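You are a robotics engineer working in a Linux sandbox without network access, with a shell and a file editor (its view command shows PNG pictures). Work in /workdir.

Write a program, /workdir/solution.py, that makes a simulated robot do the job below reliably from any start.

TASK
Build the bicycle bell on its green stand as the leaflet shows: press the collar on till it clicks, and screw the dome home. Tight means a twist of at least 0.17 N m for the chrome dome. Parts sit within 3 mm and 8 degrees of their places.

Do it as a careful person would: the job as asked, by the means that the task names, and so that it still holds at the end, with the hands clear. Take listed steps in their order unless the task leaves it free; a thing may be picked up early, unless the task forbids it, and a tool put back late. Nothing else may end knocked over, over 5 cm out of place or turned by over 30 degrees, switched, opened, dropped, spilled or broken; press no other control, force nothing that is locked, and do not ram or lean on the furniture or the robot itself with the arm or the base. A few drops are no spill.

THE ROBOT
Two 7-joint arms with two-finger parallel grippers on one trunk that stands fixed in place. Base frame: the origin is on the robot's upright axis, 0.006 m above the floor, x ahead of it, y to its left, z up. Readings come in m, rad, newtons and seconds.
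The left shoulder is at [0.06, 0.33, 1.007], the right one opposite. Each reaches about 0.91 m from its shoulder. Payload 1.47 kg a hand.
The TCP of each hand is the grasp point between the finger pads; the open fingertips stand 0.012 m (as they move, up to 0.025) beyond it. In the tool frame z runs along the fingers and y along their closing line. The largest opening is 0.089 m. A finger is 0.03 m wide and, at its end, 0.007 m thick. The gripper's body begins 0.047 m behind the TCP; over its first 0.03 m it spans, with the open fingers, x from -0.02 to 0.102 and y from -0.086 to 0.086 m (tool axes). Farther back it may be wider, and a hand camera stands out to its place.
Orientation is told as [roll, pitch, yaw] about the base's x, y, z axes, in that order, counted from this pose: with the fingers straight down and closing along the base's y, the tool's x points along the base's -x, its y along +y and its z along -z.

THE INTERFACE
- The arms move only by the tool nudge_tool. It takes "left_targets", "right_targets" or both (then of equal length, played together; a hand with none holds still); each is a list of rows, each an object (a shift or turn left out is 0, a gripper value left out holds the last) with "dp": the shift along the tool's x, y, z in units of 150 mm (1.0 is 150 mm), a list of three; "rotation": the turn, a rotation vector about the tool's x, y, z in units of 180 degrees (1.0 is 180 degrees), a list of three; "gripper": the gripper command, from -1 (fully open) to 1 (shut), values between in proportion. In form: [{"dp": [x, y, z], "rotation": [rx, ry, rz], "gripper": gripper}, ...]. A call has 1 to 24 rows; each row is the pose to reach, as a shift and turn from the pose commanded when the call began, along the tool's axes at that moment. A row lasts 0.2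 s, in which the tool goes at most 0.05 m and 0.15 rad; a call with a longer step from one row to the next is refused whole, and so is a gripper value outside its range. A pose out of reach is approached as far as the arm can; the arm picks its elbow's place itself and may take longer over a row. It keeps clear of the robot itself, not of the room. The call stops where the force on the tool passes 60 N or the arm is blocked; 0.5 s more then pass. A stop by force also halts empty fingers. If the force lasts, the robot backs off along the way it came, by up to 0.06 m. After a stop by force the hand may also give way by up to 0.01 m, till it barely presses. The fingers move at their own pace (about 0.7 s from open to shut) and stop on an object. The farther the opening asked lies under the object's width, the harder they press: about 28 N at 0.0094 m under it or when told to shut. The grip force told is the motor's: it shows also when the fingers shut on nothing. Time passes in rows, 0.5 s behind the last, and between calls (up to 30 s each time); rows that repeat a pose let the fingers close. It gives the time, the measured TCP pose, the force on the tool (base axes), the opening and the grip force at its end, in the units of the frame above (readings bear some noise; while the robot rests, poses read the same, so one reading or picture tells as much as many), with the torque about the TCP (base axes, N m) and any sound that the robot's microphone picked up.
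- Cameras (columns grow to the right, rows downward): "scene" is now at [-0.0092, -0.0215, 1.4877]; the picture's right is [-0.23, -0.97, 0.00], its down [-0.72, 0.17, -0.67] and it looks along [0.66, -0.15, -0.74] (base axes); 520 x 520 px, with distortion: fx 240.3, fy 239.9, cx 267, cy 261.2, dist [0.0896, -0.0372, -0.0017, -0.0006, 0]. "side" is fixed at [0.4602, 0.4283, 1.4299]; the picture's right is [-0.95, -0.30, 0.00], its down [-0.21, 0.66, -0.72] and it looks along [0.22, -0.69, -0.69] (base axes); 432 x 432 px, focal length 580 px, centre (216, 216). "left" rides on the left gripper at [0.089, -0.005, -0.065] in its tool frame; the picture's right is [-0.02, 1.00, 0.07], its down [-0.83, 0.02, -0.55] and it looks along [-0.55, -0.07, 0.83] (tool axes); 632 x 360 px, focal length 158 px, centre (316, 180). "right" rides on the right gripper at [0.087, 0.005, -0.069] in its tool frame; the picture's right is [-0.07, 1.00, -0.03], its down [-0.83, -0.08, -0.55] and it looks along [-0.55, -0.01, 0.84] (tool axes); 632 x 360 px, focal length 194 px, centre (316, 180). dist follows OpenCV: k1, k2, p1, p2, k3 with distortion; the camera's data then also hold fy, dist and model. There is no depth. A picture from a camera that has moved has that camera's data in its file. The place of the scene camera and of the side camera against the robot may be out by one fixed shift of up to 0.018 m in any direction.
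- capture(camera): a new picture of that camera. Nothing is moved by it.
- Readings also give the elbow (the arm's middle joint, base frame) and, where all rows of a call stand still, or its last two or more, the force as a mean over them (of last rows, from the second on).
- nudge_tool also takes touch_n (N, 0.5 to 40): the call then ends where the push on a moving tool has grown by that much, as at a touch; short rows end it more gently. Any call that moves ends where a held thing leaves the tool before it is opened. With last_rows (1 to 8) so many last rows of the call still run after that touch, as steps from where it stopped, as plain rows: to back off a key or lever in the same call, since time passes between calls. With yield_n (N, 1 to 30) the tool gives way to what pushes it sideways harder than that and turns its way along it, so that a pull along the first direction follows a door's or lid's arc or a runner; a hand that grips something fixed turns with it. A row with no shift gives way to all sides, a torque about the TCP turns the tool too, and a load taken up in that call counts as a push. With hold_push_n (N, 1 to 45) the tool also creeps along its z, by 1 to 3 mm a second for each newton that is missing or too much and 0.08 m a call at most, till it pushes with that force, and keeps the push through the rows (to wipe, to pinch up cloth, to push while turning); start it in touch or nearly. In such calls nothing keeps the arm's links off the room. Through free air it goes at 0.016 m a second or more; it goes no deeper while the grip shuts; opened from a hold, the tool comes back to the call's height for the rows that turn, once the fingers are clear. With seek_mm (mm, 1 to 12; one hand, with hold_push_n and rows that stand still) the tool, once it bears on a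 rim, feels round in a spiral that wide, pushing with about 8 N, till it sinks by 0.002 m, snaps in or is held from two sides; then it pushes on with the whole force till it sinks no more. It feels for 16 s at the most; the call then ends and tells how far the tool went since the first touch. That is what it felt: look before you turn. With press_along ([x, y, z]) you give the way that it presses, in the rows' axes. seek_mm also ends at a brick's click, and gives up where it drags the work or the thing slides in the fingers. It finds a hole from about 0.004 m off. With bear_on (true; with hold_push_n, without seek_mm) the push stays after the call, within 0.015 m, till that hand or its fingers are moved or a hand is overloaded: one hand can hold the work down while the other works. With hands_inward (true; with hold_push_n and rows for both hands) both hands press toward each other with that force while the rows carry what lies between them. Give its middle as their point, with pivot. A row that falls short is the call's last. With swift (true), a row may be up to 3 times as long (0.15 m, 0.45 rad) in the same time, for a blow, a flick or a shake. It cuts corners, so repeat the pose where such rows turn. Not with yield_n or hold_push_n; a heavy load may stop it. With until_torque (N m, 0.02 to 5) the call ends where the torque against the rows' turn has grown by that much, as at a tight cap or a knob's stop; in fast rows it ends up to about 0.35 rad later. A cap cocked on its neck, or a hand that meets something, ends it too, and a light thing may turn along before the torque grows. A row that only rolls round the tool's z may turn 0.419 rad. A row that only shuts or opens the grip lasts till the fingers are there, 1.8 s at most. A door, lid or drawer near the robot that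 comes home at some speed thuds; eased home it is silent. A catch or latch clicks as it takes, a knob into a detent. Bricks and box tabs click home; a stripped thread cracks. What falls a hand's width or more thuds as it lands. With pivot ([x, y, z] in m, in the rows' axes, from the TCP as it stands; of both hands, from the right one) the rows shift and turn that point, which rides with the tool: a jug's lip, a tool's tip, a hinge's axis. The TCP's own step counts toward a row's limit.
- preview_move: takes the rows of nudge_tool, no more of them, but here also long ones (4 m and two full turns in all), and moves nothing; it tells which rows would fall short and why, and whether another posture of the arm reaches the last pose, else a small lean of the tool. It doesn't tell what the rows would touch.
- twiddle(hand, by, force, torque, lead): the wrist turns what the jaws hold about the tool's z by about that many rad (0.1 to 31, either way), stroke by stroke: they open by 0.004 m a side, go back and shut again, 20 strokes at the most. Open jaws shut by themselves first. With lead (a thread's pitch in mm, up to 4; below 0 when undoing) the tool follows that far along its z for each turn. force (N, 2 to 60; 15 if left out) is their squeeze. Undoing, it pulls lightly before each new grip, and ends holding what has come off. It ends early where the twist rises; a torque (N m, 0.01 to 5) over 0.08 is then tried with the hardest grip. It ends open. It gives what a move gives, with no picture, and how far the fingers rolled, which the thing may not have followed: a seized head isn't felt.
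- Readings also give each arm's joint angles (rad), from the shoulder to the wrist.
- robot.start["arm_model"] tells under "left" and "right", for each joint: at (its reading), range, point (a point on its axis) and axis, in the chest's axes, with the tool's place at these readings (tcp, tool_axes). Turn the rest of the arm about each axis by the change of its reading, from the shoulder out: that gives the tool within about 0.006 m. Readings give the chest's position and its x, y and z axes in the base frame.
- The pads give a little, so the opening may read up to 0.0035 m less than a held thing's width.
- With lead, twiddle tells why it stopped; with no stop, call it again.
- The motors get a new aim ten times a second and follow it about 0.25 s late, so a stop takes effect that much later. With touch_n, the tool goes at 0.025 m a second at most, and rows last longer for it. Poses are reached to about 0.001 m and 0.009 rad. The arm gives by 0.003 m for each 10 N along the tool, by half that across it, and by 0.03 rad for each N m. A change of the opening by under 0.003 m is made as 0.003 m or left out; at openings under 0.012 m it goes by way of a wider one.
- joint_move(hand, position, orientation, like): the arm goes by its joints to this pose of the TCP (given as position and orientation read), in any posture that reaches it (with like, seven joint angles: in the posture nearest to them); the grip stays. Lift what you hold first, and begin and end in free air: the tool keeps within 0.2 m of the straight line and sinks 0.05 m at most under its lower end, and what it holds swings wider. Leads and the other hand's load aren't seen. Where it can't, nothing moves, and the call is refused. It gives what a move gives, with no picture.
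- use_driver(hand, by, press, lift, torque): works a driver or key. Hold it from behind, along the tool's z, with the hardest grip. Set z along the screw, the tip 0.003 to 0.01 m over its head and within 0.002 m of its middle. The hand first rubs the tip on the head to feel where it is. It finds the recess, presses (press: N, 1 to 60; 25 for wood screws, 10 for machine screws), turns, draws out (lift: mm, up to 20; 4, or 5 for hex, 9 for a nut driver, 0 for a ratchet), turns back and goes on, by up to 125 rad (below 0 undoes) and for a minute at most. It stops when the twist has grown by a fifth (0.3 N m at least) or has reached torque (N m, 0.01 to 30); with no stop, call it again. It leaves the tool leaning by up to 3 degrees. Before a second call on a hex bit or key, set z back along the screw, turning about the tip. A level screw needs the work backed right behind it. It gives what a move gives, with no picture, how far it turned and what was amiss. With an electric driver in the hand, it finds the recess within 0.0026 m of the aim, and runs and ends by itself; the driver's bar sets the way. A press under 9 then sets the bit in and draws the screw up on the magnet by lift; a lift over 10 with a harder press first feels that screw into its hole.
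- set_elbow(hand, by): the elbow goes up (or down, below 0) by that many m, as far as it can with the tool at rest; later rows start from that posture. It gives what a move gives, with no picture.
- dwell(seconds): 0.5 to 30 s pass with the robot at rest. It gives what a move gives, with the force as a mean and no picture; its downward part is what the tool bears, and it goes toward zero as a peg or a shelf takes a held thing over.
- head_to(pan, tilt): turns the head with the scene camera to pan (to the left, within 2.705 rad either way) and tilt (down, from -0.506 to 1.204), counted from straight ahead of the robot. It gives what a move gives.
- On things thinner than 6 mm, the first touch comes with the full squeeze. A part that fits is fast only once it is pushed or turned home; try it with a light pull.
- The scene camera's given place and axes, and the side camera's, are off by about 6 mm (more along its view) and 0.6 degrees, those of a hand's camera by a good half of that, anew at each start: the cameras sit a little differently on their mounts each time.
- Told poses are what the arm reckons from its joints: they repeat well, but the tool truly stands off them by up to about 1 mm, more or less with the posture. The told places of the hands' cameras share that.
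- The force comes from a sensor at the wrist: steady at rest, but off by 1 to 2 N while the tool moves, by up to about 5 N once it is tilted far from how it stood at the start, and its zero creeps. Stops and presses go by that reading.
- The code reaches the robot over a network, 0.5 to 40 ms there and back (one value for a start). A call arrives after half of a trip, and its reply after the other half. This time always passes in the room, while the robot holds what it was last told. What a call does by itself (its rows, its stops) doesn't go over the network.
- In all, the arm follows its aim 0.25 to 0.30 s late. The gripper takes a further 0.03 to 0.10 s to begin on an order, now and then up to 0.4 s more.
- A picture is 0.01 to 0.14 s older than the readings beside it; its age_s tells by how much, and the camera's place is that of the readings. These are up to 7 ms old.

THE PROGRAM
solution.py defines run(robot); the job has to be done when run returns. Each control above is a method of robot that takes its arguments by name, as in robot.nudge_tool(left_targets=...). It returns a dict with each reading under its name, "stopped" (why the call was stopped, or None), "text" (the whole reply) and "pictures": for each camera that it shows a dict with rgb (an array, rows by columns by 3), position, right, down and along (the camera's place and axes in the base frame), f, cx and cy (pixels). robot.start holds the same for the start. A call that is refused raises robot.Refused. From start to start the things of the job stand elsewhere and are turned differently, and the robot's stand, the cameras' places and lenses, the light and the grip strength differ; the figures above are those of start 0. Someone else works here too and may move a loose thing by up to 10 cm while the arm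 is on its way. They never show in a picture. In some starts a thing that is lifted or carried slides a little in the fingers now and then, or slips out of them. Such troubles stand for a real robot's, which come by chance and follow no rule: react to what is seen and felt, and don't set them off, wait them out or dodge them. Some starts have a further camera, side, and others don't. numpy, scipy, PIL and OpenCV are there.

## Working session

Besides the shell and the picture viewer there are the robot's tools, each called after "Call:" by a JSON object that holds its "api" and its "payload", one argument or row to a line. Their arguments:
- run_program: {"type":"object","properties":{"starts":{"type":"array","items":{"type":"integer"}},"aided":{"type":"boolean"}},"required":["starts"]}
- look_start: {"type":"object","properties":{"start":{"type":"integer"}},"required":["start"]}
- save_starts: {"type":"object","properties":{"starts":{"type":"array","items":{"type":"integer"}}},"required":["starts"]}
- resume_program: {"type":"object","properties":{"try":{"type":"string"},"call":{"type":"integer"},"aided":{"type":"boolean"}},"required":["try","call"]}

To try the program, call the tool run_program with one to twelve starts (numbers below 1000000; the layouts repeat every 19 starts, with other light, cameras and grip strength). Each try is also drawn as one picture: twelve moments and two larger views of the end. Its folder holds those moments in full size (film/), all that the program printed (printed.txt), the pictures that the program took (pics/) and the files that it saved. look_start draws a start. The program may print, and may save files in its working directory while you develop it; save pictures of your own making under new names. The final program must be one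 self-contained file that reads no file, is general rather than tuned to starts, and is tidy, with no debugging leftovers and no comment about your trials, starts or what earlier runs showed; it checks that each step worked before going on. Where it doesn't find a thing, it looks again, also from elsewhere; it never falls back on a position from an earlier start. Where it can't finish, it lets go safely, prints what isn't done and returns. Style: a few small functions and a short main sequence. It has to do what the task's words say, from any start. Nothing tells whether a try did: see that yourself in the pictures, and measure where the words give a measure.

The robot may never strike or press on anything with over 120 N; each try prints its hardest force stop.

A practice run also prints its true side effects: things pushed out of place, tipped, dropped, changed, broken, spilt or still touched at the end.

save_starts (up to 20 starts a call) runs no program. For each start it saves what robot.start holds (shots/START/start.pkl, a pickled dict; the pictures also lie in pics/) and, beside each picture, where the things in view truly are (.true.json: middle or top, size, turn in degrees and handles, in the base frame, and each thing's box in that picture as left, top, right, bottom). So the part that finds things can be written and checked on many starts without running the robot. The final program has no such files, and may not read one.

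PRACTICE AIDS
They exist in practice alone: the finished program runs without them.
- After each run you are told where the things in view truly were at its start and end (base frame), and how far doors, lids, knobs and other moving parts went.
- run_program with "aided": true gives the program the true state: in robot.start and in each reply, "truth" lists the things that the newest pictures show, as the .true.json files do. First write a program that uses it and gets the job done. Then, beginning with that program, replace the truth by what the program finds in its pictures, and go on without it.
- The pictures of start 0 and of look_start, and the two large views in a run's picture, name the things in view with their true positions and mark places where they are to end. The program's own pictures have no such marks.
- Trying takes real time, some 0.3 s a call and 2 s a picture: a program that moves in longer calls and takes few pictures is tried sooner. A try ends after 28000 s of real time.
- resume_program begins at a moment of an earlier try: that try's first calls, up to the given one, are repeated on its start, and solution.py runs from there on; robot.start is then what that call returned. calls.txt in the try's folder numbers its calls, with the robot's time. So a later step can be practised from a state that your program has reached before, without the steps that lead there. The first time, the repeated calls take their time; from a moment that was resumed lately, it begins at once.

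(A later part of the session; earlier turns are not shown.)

View /workdir/v/a.png

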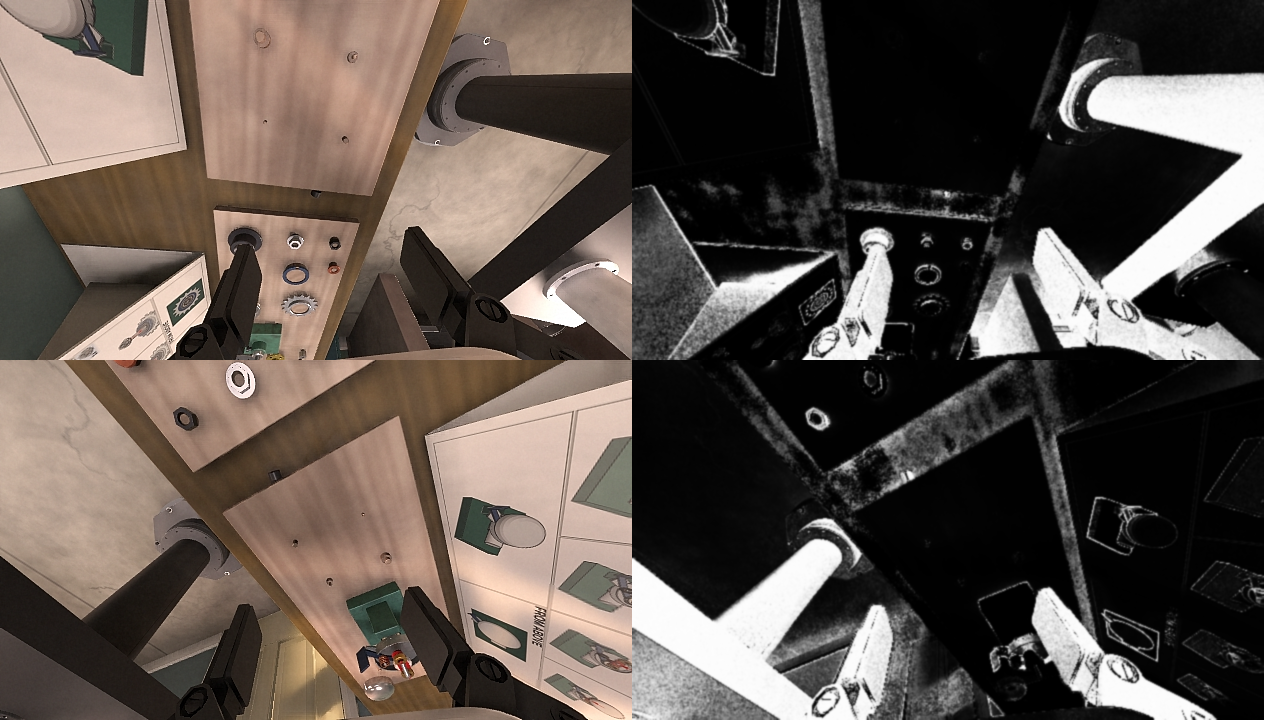

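```bash
cd /workdir && ls && wc -l src/* && cat src/a_geom.py src/b_kit.py
```

```text
dev_wrap.py
dv.py
dv_geom.py
e1.py
e2.py
ed.py
fk.py
lg.sh
lib.py
m1.pkl
m1.py
m1b.pkl
m2.py
m3.py
mk.sh
mot.py
old
pics
runs
s_.py
shots
show.py
sl.py
solution.py
src
st.py
start0
t1.py
t10.py
t2.py
t3.py
t4.py
t5.py
t6.py
t7.py
t8.py
t9.py
tab.py
tr.py
ut.py
v
x1.py
x2.py
x3.py
x6.py
x7.py
  160 src/a_geom.py
  150 src/b_kit.py
  122 src/c_vision.py
  146 src/d_hand.py
  163 src/e_bench.py
  297 src/f_find.py
  210 src/g_grasp.py
  214 src/h_build.py
 1462 total
"""Builds the bicycle bell: lever, spring, cog, spinner, two rings, collar and dome.

Things are located by laying their outlines over the hand cameras' pictures.
Poses are 4 x 4 matrices in the base frame, and all lengths are in millimetres.
"""
import dataclasses
import functools
import itertools

import cv2
import numpy as np
from scipy.ndimage import maximum_filter
from scipy.spatial import ConvexHull
from scipy.spatial.transform import Rotation

UP = np.array([0.0, 0.0, 1.0])
DEG = np.pi / 180
CHANCE = np.random.default_rng(0)


class Trouble(Exception):
    """A step did not work."""


# ---------------------------------------------------------------- geometry

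def shift(x=0.0, y=0.0, z=0.0):
    pose = np.eye(4)
    pose[:3, 3] = x, y, z
    return pose


def turn(x=0.0, y=0.0, z=0.0):
    pose = np.eye(4)
    pose[:3, :3] = cv2.Rodrigues(np.array([x, y, z], float))[0]
    return pose


def nudge(change):
    """A small move: three shifts and three turns in degrees."""
    return shift(*change[:3]) @ turn(*np.asarray(change[3:6]) * DEG)


def about(point, move):
    return shift(*point) @ move @ shift(*-point)


def turn_of(pose):
    return Rotation.from_matrix(pose[:3, :3]).as_rotvec()


def heading(pose):
    return np.arctan2(pose[1, 0], pose[0, 0])


def lean(pose):
    return np.arccos(np.clip(pose[2, 2], -1, 1))


def at(pose):
    return pose[:3, 3]


def apply(pose, points):
    return np.asarray(points, float) @ pose[:3, :3].T + pose[:3, 3]


def unit(vectors):
    return vectors / (norm(vectors, axis=-1, keepdims=True) + 1e-12)


inv, norm = np.linalg.inv, np.linalg.norm
DOWN = turn(y=np.pi)


def box(xs, ys, zs):
    return np.array(list(itertools.product(xs, ys, zs)), float)


def plane(xs, ys, z):
    return np.stack(np.broadcast_arrays(np.arange(*xs), np.arange(*ys)[:, None], z), axis=2).astype(float)


def prism(corners, zs):
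    return np.array([(x, y, z) for x, y in corners for z in zs], float)


def lathe(*profile, x=0.0, y=0.0, sides=24):
    """The corners of a round body, from its (radius, height) profile."""
    angles = np.arange(sides) * 2 * np.pi / sides
    grow = 1 + (np.pi / sides) ** 2 / 3
    return np.array([(x + grow * r * np.cos(a), y + grow * r * np.sin(a), z) for r, z in profile for a in angles])


def circle(radius, z, start=0, end=360, sides=24):
    angles = np.linspace(start, end, sides + 1) * DEG
    return np.stack([radius * np.cos(angles), radius * np.sin(angles), np.full(sides + 1, z)], axis=1)


class Shape:
    """A body of convex solids. Marks are lines on faces that look up; screens are solids without edges."""

    def __init__(self, solids, marks=(), screens=(), size=1.0, step=1.2):
        hulls = [ConvexHull(size * solid) for solid in (*solids, *screens)]
        planes = [np.unique(hull.equations.round(4), axis=0) for hull in hulls]
        self.planes = np.vstack(planes)
        self.firsts = np.cumsum([0] + [len(group) for group in planes[:-1]])
        edges = [(size * a, size * b, np.array([UP, UP]), True) for mark in marks for a, b in zip(mark, mark[1:])]
        for hull in hulls[:len(solids)]:
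            for face, others in enumerate(hull.neighbors):
                for other in others[others > face]:
                    ends = hull.points[np.intersect1d(hull.simplices[face], hull.simplices[other])]
                    normals = hull.equations[[face, other], :3]
                    if normals[0] @ normals[1] < 0.99999:
                        edges.append((*ends, normals, normals[0] @ normals[1] < 0.75))
        samples = []
        for a, b, normals, sharp in edges:
            count = max(1, round(norm(b - a) / step))
            samples += [(a + (b - a) * (n + 0.5) / count, unit(b - a), normals, sharp) for n in range(count)]
        self.points, self.tangents, self.normals, self.sharp = map(np.array, zip(*samples))
        skin = np.vstack([hull.points for hull in hulls] + [self.points])
        self.sparse = skin[np.unique((skin / 2.5).round(), axis=0, return_index=True)[1]]
        self.middle = (skin.min(0) + skin.max(0)) / 2
        self.radius = norm(skin - self.middle, axis=1).max()

    def exits(self, points, eye):
        """At what share of the way from each point to the eye the body is left; 0 if it is not in the way."""
        near = norm(np.cross(unit(points - eye), self.middle - eye), axis=1) < self.radius
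        rate = (eye - points[near]) @ self.planes[:, :3].T + 1e-12
        cut = -(points[near] @ self.planes[:, :3].T + self.planes[:, 3] + 0.03) / rate
        enter = np.maximum.reduceat(np.where(rate < 0, cut, 0).clip(0), self.firsts, axis=1)
        leave = np.minimum.reduceat(np.where(rate > 0, cut, 1).clip(max=1), self.firsts, axis=1)
        shares = np.zeros(len(points))
        shares[near] = (leave * (enter < leave)).max(1)
        return shares

    def hides(self, points, eye):
        return self.exits(points, eye) > 0

    def outline(self, eye):
        """The indices of the edge samples that show from the eye."""
        facing = np.einsum("nfk,nk->nf", self.normals, eye - self.points) > 0
        shown = np.flatnonzero((facing[:, 0] != facing[:, 1]) | self.sharp & facing.any(1))
        return shown[~self.hides(self.points[shown], eye)]

    def distances(self, points):
        """About how far the points lie outside the body."""
        heights = points @ self.planes[:, :3].T + self.planes[:, 3]
        return np.maximum.reduceat(heights, self.firsts, axis=1).min(1)


def gap(shape, pose, things, enough=15.0):
    """How much room a shape has among things (pairs of shape and pose)."""
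    room = enough
    for other, place in things:
        relative = inv(pose) @ place
        if shape.distances(apply(relative, [other.middle]))[0] - other.radius < room:
            room = min(room, shape.distances(apply(relative, other.sparse)).min(),
                       other.distances(apply(inv(relative), shape.sparse)).min())
    return room


# ---------------------------------------------------------------- the kit
# The stand's frame has its origin on the board under the post, x to the right and y toward the leaflet.
# A part's frame has its origin at the lower end of its bore. The figures are those of a kit of size 1.

FLOOR, RIM, SHOULDER, POST_TOP = 63.2, 69.3, 77.5, 90.3
LEVER_PIN, COG_PIN, PIN_TOP = (-2.0, -18.25), (13.72, 0.0), 73.8
SPINNER_ARM, BAR, COLLAR = 17.2, 14.5, 7.6
ROUND = 24
BOARD_X, BOARD_Y, BOARD_THICKNESS = (-222.6, 222.6), (-101.0, 91.0), 12.2
PEGS = [("spring", -86, 35.7, 6.0, 7.2), ("cog", -86, -40.5, 5.0, 5.2), ("collar", 86, 30, 5.8, 5.6),
        ("ring", 86, -46, 8.2, 5.6), ("ring", 136, -46, 8.2, 5.6), (None, -159, -51, 6, 4.5), (None, -154, 30, 6, 4)]

# Mean and spread of the parts' tints, counted from those of the board.
LOOKS = {"lever": ((-0.8, -0.2, -0.38), (0.45, 0.11, 0.13)), "spring": ((-0.55, 0.28, 0.3), (0.4, 0.12, 0.22)),
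         "cog": ((0.42, -0.07, -0.15), (0.25, 0.05, 0.08)), "spinner": ((-0.8, 1.15, -0.2), (0.55, 0.4, 0.35)),
         "ring": ((-0.35, 0.12, 0.5), (0.5, 0.08, 0.24)), "collar": ((-0.95, -0.05, -0.14), (0.42, 0.06, 0.11)),
         "dome": ((-0.1, -0.11, -0.19), (0.4, 0.07, 0.07))}


def stand_shape(size):
    def pin(radius, bottom, top, x=0.0, y=0.0):
        return lathe((radius, bottom), (radius, top - 0.9), (radius - 0.9, top), x=x, y=y, sides=12)

    rim = [circle(radius, RIM, -96, 227, 72) for radius in (27.15, 28.35)]
    wall = [np.vstack([circle(r, z, a, a + 19, 1) for r in (27.6, 28.3) for z in (FLOOR - 1, RIM - 0.1)])
            for a in range(-96, 227, 19)]
    tab = prism([(-19.2, -20), (-27.7, -28.3), (-19.4, -35.6), (-9, -38.6), (-6.2, -27)], (FLOOR - 1.8, FLOOR))
    return Shape([box((-45.55, 45.55), (-35.3, 35.3), (0, 19.1)), box((-38.5, -24.8), (-13.7, 13.7), (19.1, 56.7)),
                  lathe((10.5, -24.8), (10.5, 36.4), x=45.4, sides=16)[:, ::-1],
                  lathe((28.35, 60.5), (27.15, FLOOR), sides=48), tab,
                  pin(2.03, FLOOR, PIN_TOP, *LEVER_PIN), pin(2.03, FLOOR, PIN_TOP, *COG_PIN),
                  lathe((3.2, FLOOR), (3.2, SHOULDER), sides=12), pin(2.58, SHOULDER, POST_TOP)],
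                 rim, wall, size, step=1.8)


def board_shape(size):
    return Shape([box(BOARD_X, BOARD_Y, (-BOARD_THICKNESS, 0))], size=size, step=5)


def boards_shape(size, next_edge):
    """The kit's board and the one to its left."""
    heights = (-size * BOARD_THICKNESS, 0)
    return Shape([box(*size * np.array([BOARD_X, BOARD_Y]), heights), box((-400, next_edge), (-114, 106), heights)],
                 step=2.5)


def surroundings_shape(size, next_edge):
    """What stands about the board: the table, the next kit, the wall, the leaflets and the pegs."""
    table, back = -BOARD_THICKNESS * size, 106
    slope = [(back, table), (back + 150, table + 280), (400, table + 280), (400, table)]
    pegs = [size * lathe((r, 0), (r, z), (r - 3, z + 3.5), x=x, y=y, sides=8) for _, x, y, z, r in PEGS]
    return Shape([box((-900, 600), (-145, 400), (-200, table)), box((-900, next_edge - 25), (-110, 150), (0, 26)),
                  box((-900, -480), (-110, 150), (0, 130)), box((560, 600), (-600, 400), (0, 600)),
                  np.array([(x, y, z) for x in (-900, 340) for y, z in slope]),
                  box((-900, next_edge + 4), (-118, 110), (table, 3)), *pegs], step=20)


class Part:
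    """A loose part. A hold is (frame, width): the jaws close along the frame's y, on its origin.

    The first of the holds is the one for fitting; entry is how far over its seat the part meets its pin,
    and slack how far it slides down by itself. Twins are the moves that leave the part looking as it did.
    """

    def __init__(self, name, size, solids, bore, holds, seat, entry, slack=0.0, symmetry=ROUND, reversible=False):
        self.name, self.symmetry, self.entry, self.slack = name, symmetry, size * entry, slack
        self.shape = Shape(solids, [circle(*bore)] if bore else [], size=size, step=3 if name == "dome" else 1.2)
        self.holds = [(shift(*size * np.array(point)) @ frame, size * width) for point, frame, width in holds]
        self.seat = shift(*size * np.array(seat[:3])) @ turn(z=seat[3] * DEG)
        self.flip = about(self.shape.middle, turn(x=np.pi))
        self.twins = [turn(z=2 * np.pi * n / symmetry) @ over
                      for over in (np.eye(4), self.flip)[:1 + reversible] for n in range(symmetry)]
        cloud = CHANCE.uniform(self.shape.sparse.min(0), self.shape.sparse.max(0), (1500, 3))
        self.flesh = cloud[self.shape.distances(cloud) < 0][:100]
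        self.pose, self.lost, self.fitted = np.eye(4), True, False
        self.false_spots, self.failed_picks = [], []

    def middle(self):
        return apply(self.pose, self.shape.middle)


def kit_parts(size):
    """The parts in the leaflet's order."""
    across, along, flat = np.eye(4), turn(z=np.pi / 2), turn(x=np.pi / 2)
    sector = apply(turn(z=10.9 * DEG), prism([(3, -2.8), (3, 2.8), (20.2, 4.2), (20.2, -4.2)], (0, 2)))
    lever = [lathe((3.62, 0), (3.62, 7.2), sides=16), box((-30.6, -3.6), (-4, 4), (0, 2)),
             box((-32.75, -30.6), (-7.7, 7.7), (0, 21)), sector]
    ends = (-SPINNER_ARM, SPINNER_ARM)
    spinner = [lathe((4.76, 0), (4.76, 11.6), sides=16), np.vstack([lathe((6, 11.6), (6, BAR), x=x) for x in ends]),
               *[lathe((1.97, BAR), (1.97, 20.4), (1.4, 21), x=x, sides=12) for x in ends]]
    crown = [(29.5 * np.cos(a) ** 0.89, 7.35 + 15.4 * np.sin(a) ** 0.89) for a in np.linspace(0, 1.4, 7)]
    return [
        Part("lever", size, lever, (2.6, 7.2),
             [*[((-31.7, y, z), along, 2.15) for y, z in ((0, 10), (-3.5, 16.5), (3.5, 16.5))],
              ((-31.7, 0, 16), across, 15.4), ((0, 0, 4.5), across, 7.3), ((0, 0, 3.6), flat, 7.2)],
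             (*LEVER_PIN, FLOOR, 35.8), PIN_TOP - FLOOR, symmetry=1),
        Part("spring", size, [lathe((5.65, 0), (5.65, 8.1))], (4.3, 8.1),
             [((0, 0, 6.4), across, 11.4), ((0, 2.5, 4), flat, 8.1)],
             (*LEVER_PIN, FLOOR + 2, 103), PIN_TOP - FLOOR - 2, slack=2, reversible=True),
        Part("cog", size, [lathe((8.75, 4), (8.75, 9.5)), lathe((4, 0), (4, 10.2), sides=16)], (2.2, 10.2),
             [((0, 0, 8.5), across, 18), ((0, 0, 5.5), across, 18), ((0, 7, 6.75), flat, 5.5)],
             (*COG_PIN, FLOOR, 12), PIN_TOP - FLOOR),
        Part("spinner", size, spinner, (3.52, BAR),
             [((0, 0, 13), across, 12), ((0, 0, 13), along, 46.4), ((0, 0, 5), along, 9.5),
              *[((10, y, 13), flat, 2.9) for y in (-3.5, 3.5)]], (0, 0, FLOOR, 0), POST_TOP - FLOOR, symmetry=2),
        *[Part("ring", size, [lathe((6.55, 0), (6.55, 4.1))], (2.8, 4.1),
               [((0, 0, 2.9), across, 13.4), ((0, 0, 4.6), across, 13.4), ((0, 3, 2), flat, 4.1)],
               (x, 0, FLOOR + BAR, 0), 6.5, reversible=True) for x in ends],
        Part("collar", size, [lathe((6.05, 0), (6.05, COLLAR))], (3.1, COLLAR),
             [((0, 0, 6.3), across, 12), ((0, 0, 1.8), across, 12), ((0, 2.5, COLLAR / 2), flat, COLLAR)],
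             (0, 0, FLOOR + BAR, 0), POST_TOP - FLOOR - BAR, slack=4),
        Part("dome", size, [lathe((29.5, 0), *crown, sides=36)], None, [((0, 0, z), across, 59) for z in (3.8, 6.3)],
             (0, 0, RIM + 1, 98), POST_TOP - RIM - 1)]


def fingertip(opening):
    """How far the fingertips stand beyond the TCP: the fingers swing on links."""
    return np.sqrt(55 ** 2 - (opening / 2 - 9) ** 2) - 30.8


@functools.cache
def jaw_solids(opening):
    tip, half, solids = fingertip(opening), opening / 2, []
    for side in (-1, 1):
        links = [box((-16, 16), (half + 2, half + 25), (tip - 42,)), box((-18, 18), (10, half + 48), (tip - 75,))]
        solids += [solid * (1, side, 1) for solid in (box((-15, 15), (half, half + 7), (tip - 42, tip)),
                                                      box((-9, 9), (half, half + 12), (tip - 42, tip - 8)),
                                                      np.vstack(links))]
    return solids + [np.vstack([box((-22, 22), (-45, 45), (-47,)), box((-40, 40), (-62, 62), (-105, -250))])]


@functools.cache
def jaw_shape(opening):
    return Shape(jaw_solids(opening), step=50)


@functools.cache
def hand_shape(opening):
    extras = [box((-62, -30), (-30, 30), (-150, -72)), box((66, 114), (-32, 32), (-100, -44))]
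    return Shape(jaw_solids(opening) + extras, step=9)


def pad_shape(opening):
    """The far and lower edges of the pads' faces, which the hand's own camera sees against the room."""
    tip = fingertip(opening)
    lines = [np.array([(-14.7, y, tip - 30), (-14.7, y, tip - 3)]) for y in (-opening / 2 - 0.15, opening / 2 + 0.15)]
    lines += [np.array([(-12, line[0, 1], tip), (12, line[0, 1], tip)]) for line in lines]
    return Shape([], [line * (-1, 1, -1) for line in lines], [box((0, 1), (0, 1), (300, 301))])
```

```bash
cd /workdir && cat src/c_vision.py src/d_hand.py
```

```text
# ---------------------------------------------------------------- pictures

CONTRASTS = np.array([[0.33, 0.34, 0.33], [1, -1, 0], [0.35, 0.35, -0.7]], np.float32)
TINTS = np.array([[0.33, 0.34, 0.33], [1, -1, 0], [0, 1, -1]], np.float32)


def camera_pose(picture):
    pose = shift(*1000 * np.array(picture["position"]))
    pose[:3, :3] = np.transpose([picture["right"], picture["down"], picture["along"]])
    return pose


def sample(image, pixels, how=cv2.INTER_LINEAR):
    """The image's values at an array of (column, row) places."""
    flat = pixels.reshape(-1, 2).astype(np.float32)
    padded = np.vstack([flat, np.zeros((1000 - len(flat) % 1000, 2), np.float32)]).reshape(-1, 1000, 2)
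    values = cv2.remap(image, padded, None, how, borderMode=cv2.BORDER_REPLICATE)
    return values.reshape(-1, *image.shape[2:])[:len(flat)].reshape(*pixels.shape[:-1], *image.shape[2:])


class View:
    """A picture from a hand's camera."""

    def __init__(self, picture, hand):
        self.hand, self.rgb, self.focal = hand, picture["rgb"], picture["f"]
        self.centre = np.array([picture["cx"], picture["cy"]]) - 0.5
        self.told_tool = camera_pose(picture) @ inv(hand.told_mount)
        self.opening = hand.opening
        self.contrasts = cv2.GaussianBlur(self.rgb.astype(np.float32) @ CONTRASTS.T, (0, 0), 0.7)
        self.tints = np.log(self.rgb.astype(np.float32) + 8) @ TINTS.T
        self.likeness = {}

    @property
    def tool(self):
        return shift(*self.hand.arm_error) @ self.told_tool

    @property
    def camera(self):
        return self.tool @ self.hand.mount

    def pixels(self, points, pose=np.eye(4)):
        local = apply(inv(self.camera) @ pose, points)
        return self.centre + self.focal * local[..., :2] / local[..., 2:].clip(1)

    def shows(self, points, screens=()):
        """Which of the points are in the picture, and hidden neither by the jaws nor by the screens."""
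        pixels = self.pixels(points)
        shown = ((pixels > 3) & (pixels < np.array(self.rgb.shape[1::-1]) - (4, 50))).all(1)
        for shape, pose in [(jaw_shape(max(0, round(self.opening - 1))), self.tool @ shift(z=0.6)), *screens]:
            shown[shown] = ~shape.hides(apply(inv(pose), points[shown]), apply(inv(pose), at(self.camera)))
        return shown

    def tints_at(self, points, screens=()):
        """Brightness, red over green and green over blue (as logarithms); masked where out of sight."""
        hidden = ~self.shows(points.reshape(-1, 3), screens)
        return np.ma.array(sample(self.tints, self.pixels(points)), mask=hidden.repeat(3))

    def outline(self, shape, pose, screens=()):
        """The visible edge points of a shape, their pixels, and the directions across the edges there."""
        index = shape.outline(apply(inv(pose), at(self.camera)))
        index = index[self.shows(apply(pose, shape.points[index]), screens)] if screens is not None else index
        points = shape.points[index]
        pixels = self.pixels(points, pose)
        along = unit(self.pixels(points + 0.1 * shape.tangents[index], pose) - pixels)
        return points, pixels, along[:, ::-1] * (1, -1)

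    def nearest_edges(self, pixels, across, reach):
        """How far across from each pixel the picture has an edge, and how clear that is (0 to 1)."""
        offsets = np.arange(-reach - 1, reach + 1.1, 0.5)
        line = sample(self.contrasts, pixels[:, None] + offsets[:, None] * across[:, None], cv2.INTER_CUBIC)
        slope = norm(line[:, 2:] - line[:, :-2], axis=2) / (line[..., 0].mean(1, keepdims=True) + 30)
        before, here, after, offsets = slope[:, :-2], slope[:, 1:-1], slope[:, 2:], offsets[2:-2]
        clear = (here >= before) * (here >= after) * here ** 2 / (here ** 2 + 0.06 ** 2)
        best = np.arange(len(pixels)), np.argmax(clear * np.exp(-2 * (offsets / reach) ** 2), axis=1)
        between = (after[best] - before[best]) / (2 * here[best] - before[best] - after[best] + 1e-9)
        return offsets[best[1]] + 0.25 * between.clip(-1, 1), clear[best]

    def agreement(self, shape, pose, screens=()):
        """The share of a shape's outline that lies on edges of the picture."""
        _, pixels, across = self.outline(shape, pose, screens)
        offsets, clear = self.nearest_edges(pixels, across, 2)
        return np.sum(clear * np.exp(-offsets ** 2)) / (len(pixels) + 3)


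def fit(layers, place, spread, reaches):
    """Finds the parameters that put outlines on the pictures' edges.

    A layer is (view, shape, screens), and place(parameters) gives the pose of each. The parameters are
    expected within their spread of zero. Each round looks for edges within one of the reaches (pixels).
    """
    spread = np.asarray(spread, float)
    state = np.zeros(len(spread))
    for reach in reaches:
        matches, clear = [], []
        for (view, shape, screens), pose in zip(layers, place(state * spread)):
            points, pixels, across = view.outline(shape, pose, screens)
            offsets, weights = view.nearest_edges(pixels, across, reach)
            matches.append((view, points, pixels + offsets[:, None] * across, across))
            clear.append(weights)

        def misses(trial):
            return np.concatenate([((view.pixels(points, pose) - edges) * across).sum(1)
                                   for (view, points, edges, across), pose in zip(matches, place(trial * spread))])

        miss, step = misses(state), np.zeros(len(state))
        slopes = np.array([(misses(state + 1e-3 * axis) - miss) / 1e-3 for axis in np.eye(len(state))])
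        for _ in range(6):
            weighted = slopes * np.concatenate(clear) / (1 + ((miss + step @ slopes) / (0.25 * reach)) ** 2) / reach
            step = -np.linalg.solve(weighted @ slopes.T + np.eye(len(state)), weighted @ miss + state)
        state += step
    place(state * spread)
    return state * spread


def fit_pose(views, shape, pose, spread, reaches=(5, 4, 3, 2, 2), screens=()):
    """Refines the pose of a thing at rest; the spread is along and about the base axes."""
    def place(change):
        return [about(apply(pose, shape.middle), nudge(change)) @ pose] * len(views)

    return place(fit([(view, shape, screens) for view in views], place, spread, reaches))[0]


# ---------------------------------------------------------------- the hands

FULL_STRETCH, OPEN = 647.0, 89.0
ELBOW_UP = [0.0, 0.0, 0.0, 1.77, 0.0, 1.37, 1.57]


def above(pose, height):
    """A tool pose raised within the plane of its pads."""
    return shift(*height * unit(UP - pose[2, 1] * pose[:3, 1])) @ pose


class Hand:
    def __init__(self, robot, side):
        self.robot, self.side = robot, side
        start = robot.start
        self.shoulder = 1000 * (np.array(start["chest position"]) + start["arm_model"][side]["point"][0])
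        inward = -np.sign(self.shoulder[1])
        self.home = shift(*self.shoulder + (480, 0, 55)) @ turn(z=inward * np.pi / 2) @ DOWN
        self.arm_error = np.zeros(3)
        self.read(start)
        self.told_mount = inv(self.pose) @ camera_pose(start["pictures"][side])
        self.mount_error = np.zeros(6)
        self.backdrops = self.load = None
        self.width, self.grip = 0.0, np.eye(4)

    @property
    def mount(self):
        return self.told_mount @ nudge(self.mount_error)

    def set_errors(self, mount_error, arm_error):
        self.mount_error, self.arm_error = mount_error, arm_error
        self.read(self.reply)

    def read(self, reply):
        self.reply = reply
        self.pose = shift(*1000 * np.array(reply[self.side + "_position"]) + self.arm_error)
        self.pose[:3, :3] = Rotation.from_euler("xyz", reply[self.side + "_orientation"]).as_matrix() @ DOWN[:3, :3]
        self.opening = 1000 * reply[self.side + "_opening"]
        self.force = np.array(reply[self.side + "_force"])
        self.torque = np.array(reply[self.side + "_torque"])
        return reply

    def twist(self, point):
        """The torque on the tool (N m) about the upright axis through a point."""
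        return self.torque[2] + np.cross(at(self.pose) - point, self.force)[2] / 1000

    def unfold(self):
        """Goes home by the joints, into the posture with the elbow up."""
        angles = Rotation.from_matrix((self.home @ DOWN)[:3, :3]).as_euler("xyz")
        self.read(self.robot.joint_move(hand=self.side, position=list(at(self.home) / 1000),
                                        orientation=list(angles), like=ELBOW_UP))

    def wrist(self, pose):
        """How far the wrist is from the shoulder at this pose, and how far the hand is rolled."""
        flange = apply(pose, (0, 0, -247)) - self.shoulder
        forearm = flange - 300 * UP
        outward = unit(forearm - (forearm @ pose[:3, 2]) * pose[:3, 2])
        return norm(flange - 76 * outward), np.arctan2(-outward @ pose[:3, 1], outward @ pose[:3, 0])

    def reaches(self, pose, spare=0.0):
        stretch, roll = self.wrist(pose)
        return 290 < stretch < FULL_STRETCH - spare and abs(roll) < 2.7

    def raised(self, pose, height):
        """The pose lifted to at least this height, and drawn in as far as the reach asks."""
        pose = shift(z=max(0, height - at(pose)[2])) @ pose
        inward = unit((self.shoulder - at(pose)) * (1, 1, 0))
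        return shift(*1.2 * inward * max(0, self.wrist(pose)[0] - FULL_STRETCH)) @ pose

    def line(self, start, end, step=30.0):
        """Poses along the straight way, rolling the way round that the wrist allows."""
        change = inv(start) @ end
        roll = np.arctan2(change[1, 0] - change[0, 1], change[0, 0] + change[1, 1])
        roll += 2 * np.pi * round((self.wrist(end)[1] - self.wrist(start)[1] - roll) / (2 * np.pi))
        swing = turn_of(change @ turn(z=-roll))
        count = int(max(norm(at(change)) / step, (norm(swing) + abs(roll)) / 0.135)) + 1
        return [start @ shift(*at(change) * s) @ turn(*swing * s) @ turn(z=roll * s)
                for s in np.arange(1, count + 1) / count]

    def targets(self, origin, poses, **grip):
        rows, twist = [], np.zeros(3)
        for step in inv(origin) @ poses:
            short = turn_of(step)
            twist = min(short, short - 2 * np.pi * unit(short), key=lambda way: norm(way - twist))
            rows.append({"dp": list(at(step) / 150), "rotation": list(twist / np.pi), **grip})
        return {self.side + "_targets": rows}

    def can_follow(self, *stations):
        """Asks the robot whether the arm would get through these poses."""
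        legs = [self.line(start, end, 50) for start, end in itertools.pairwise((self.pose, *stations))]
        stride = 1 + sum(map(len, legs)) // (24 - len(legs))
        poses = [pose for leg in legs for pose in leg[::-stride][::-1]]
        return "fall short" not in self.robot.preview_move(**self.targets(self.pose, poses))["text"]

    def play(self, poses, opening=None, **options):
        """Runs through the poses; tells whether it did so without a stop."""
        grip = {} if opening is None else {"gripper": float(np.clip(1 - 2 * opening / OPEN, -1, 1))}
        origin = self.pose
        for first in range(0, len(poses), 24):
            batch = poses[first:first + 24]
            self.read(self.robot.nudge_tool(**self.targets(origin, batch, **grip), **options))
            origin = batch[-1]
            if self.load and ("left the tool" in str(self.reply["stopped"]) or self.opening < 0.4 * self.width):
                self.load.lost = True
                raise Trouble(f"the {self.unload().name} slipped out of the fingers")
            if self.reply["stopped"] or norm(at(self.pose) - at(origin)) > 15:
                return False
        return True

    def glide(self, *stations, step=30.0):
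        """Goes through free air by way of these poses, and comes to rest."""
        legs = [self.line(start, end, step) + [end] * 2 for start, end in itertools.pairwise((self.pose, *stations))
                if not np.allclose(start, end)]
        if not self.play(sum(legs, []) + [stations[-1]]):
            raise Trouble(f"the {self.side} hand did not get through ({self.reply['stopped'] or 'out of reach'})")

    def feel(self, pose, force=4.0):
        """Creeps to the pose; tells whether it got there without touching anything."""
        way = at(pose) - at(self.pose)
        shares = np.linspace(1, 0, int(norm(way) / 0.8) + 2)[1:]
        return self.play([shift(*-way * share) @ pose for share in shares] + [pose], touch_n=force)

    def lower(self, pose, heights):
        """Creeps down to a touch in stages, each of which takes out what the last one left. Gives the height."""
        for height in heights:
            if not self.feel(above(pose, height)):
                break
        return at(self.pose)[2] - at(pose)[2]

    def set_jaws(self, opening):
        if abs(opening - self.opening) > 0.5:
            self.play([self.pose] * 4, opening)

    def unload(self):
        part, self.load = self.load, None
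        part.pose = self.pose @ self.grip
        return part

    def rest(self):
        self.read(self.robot.dwell(seconds=0.5))

    def look(self):
        self.rest()
        return View(self.robot.capture(camera=self.side)["pictures"][self.side], self)
```

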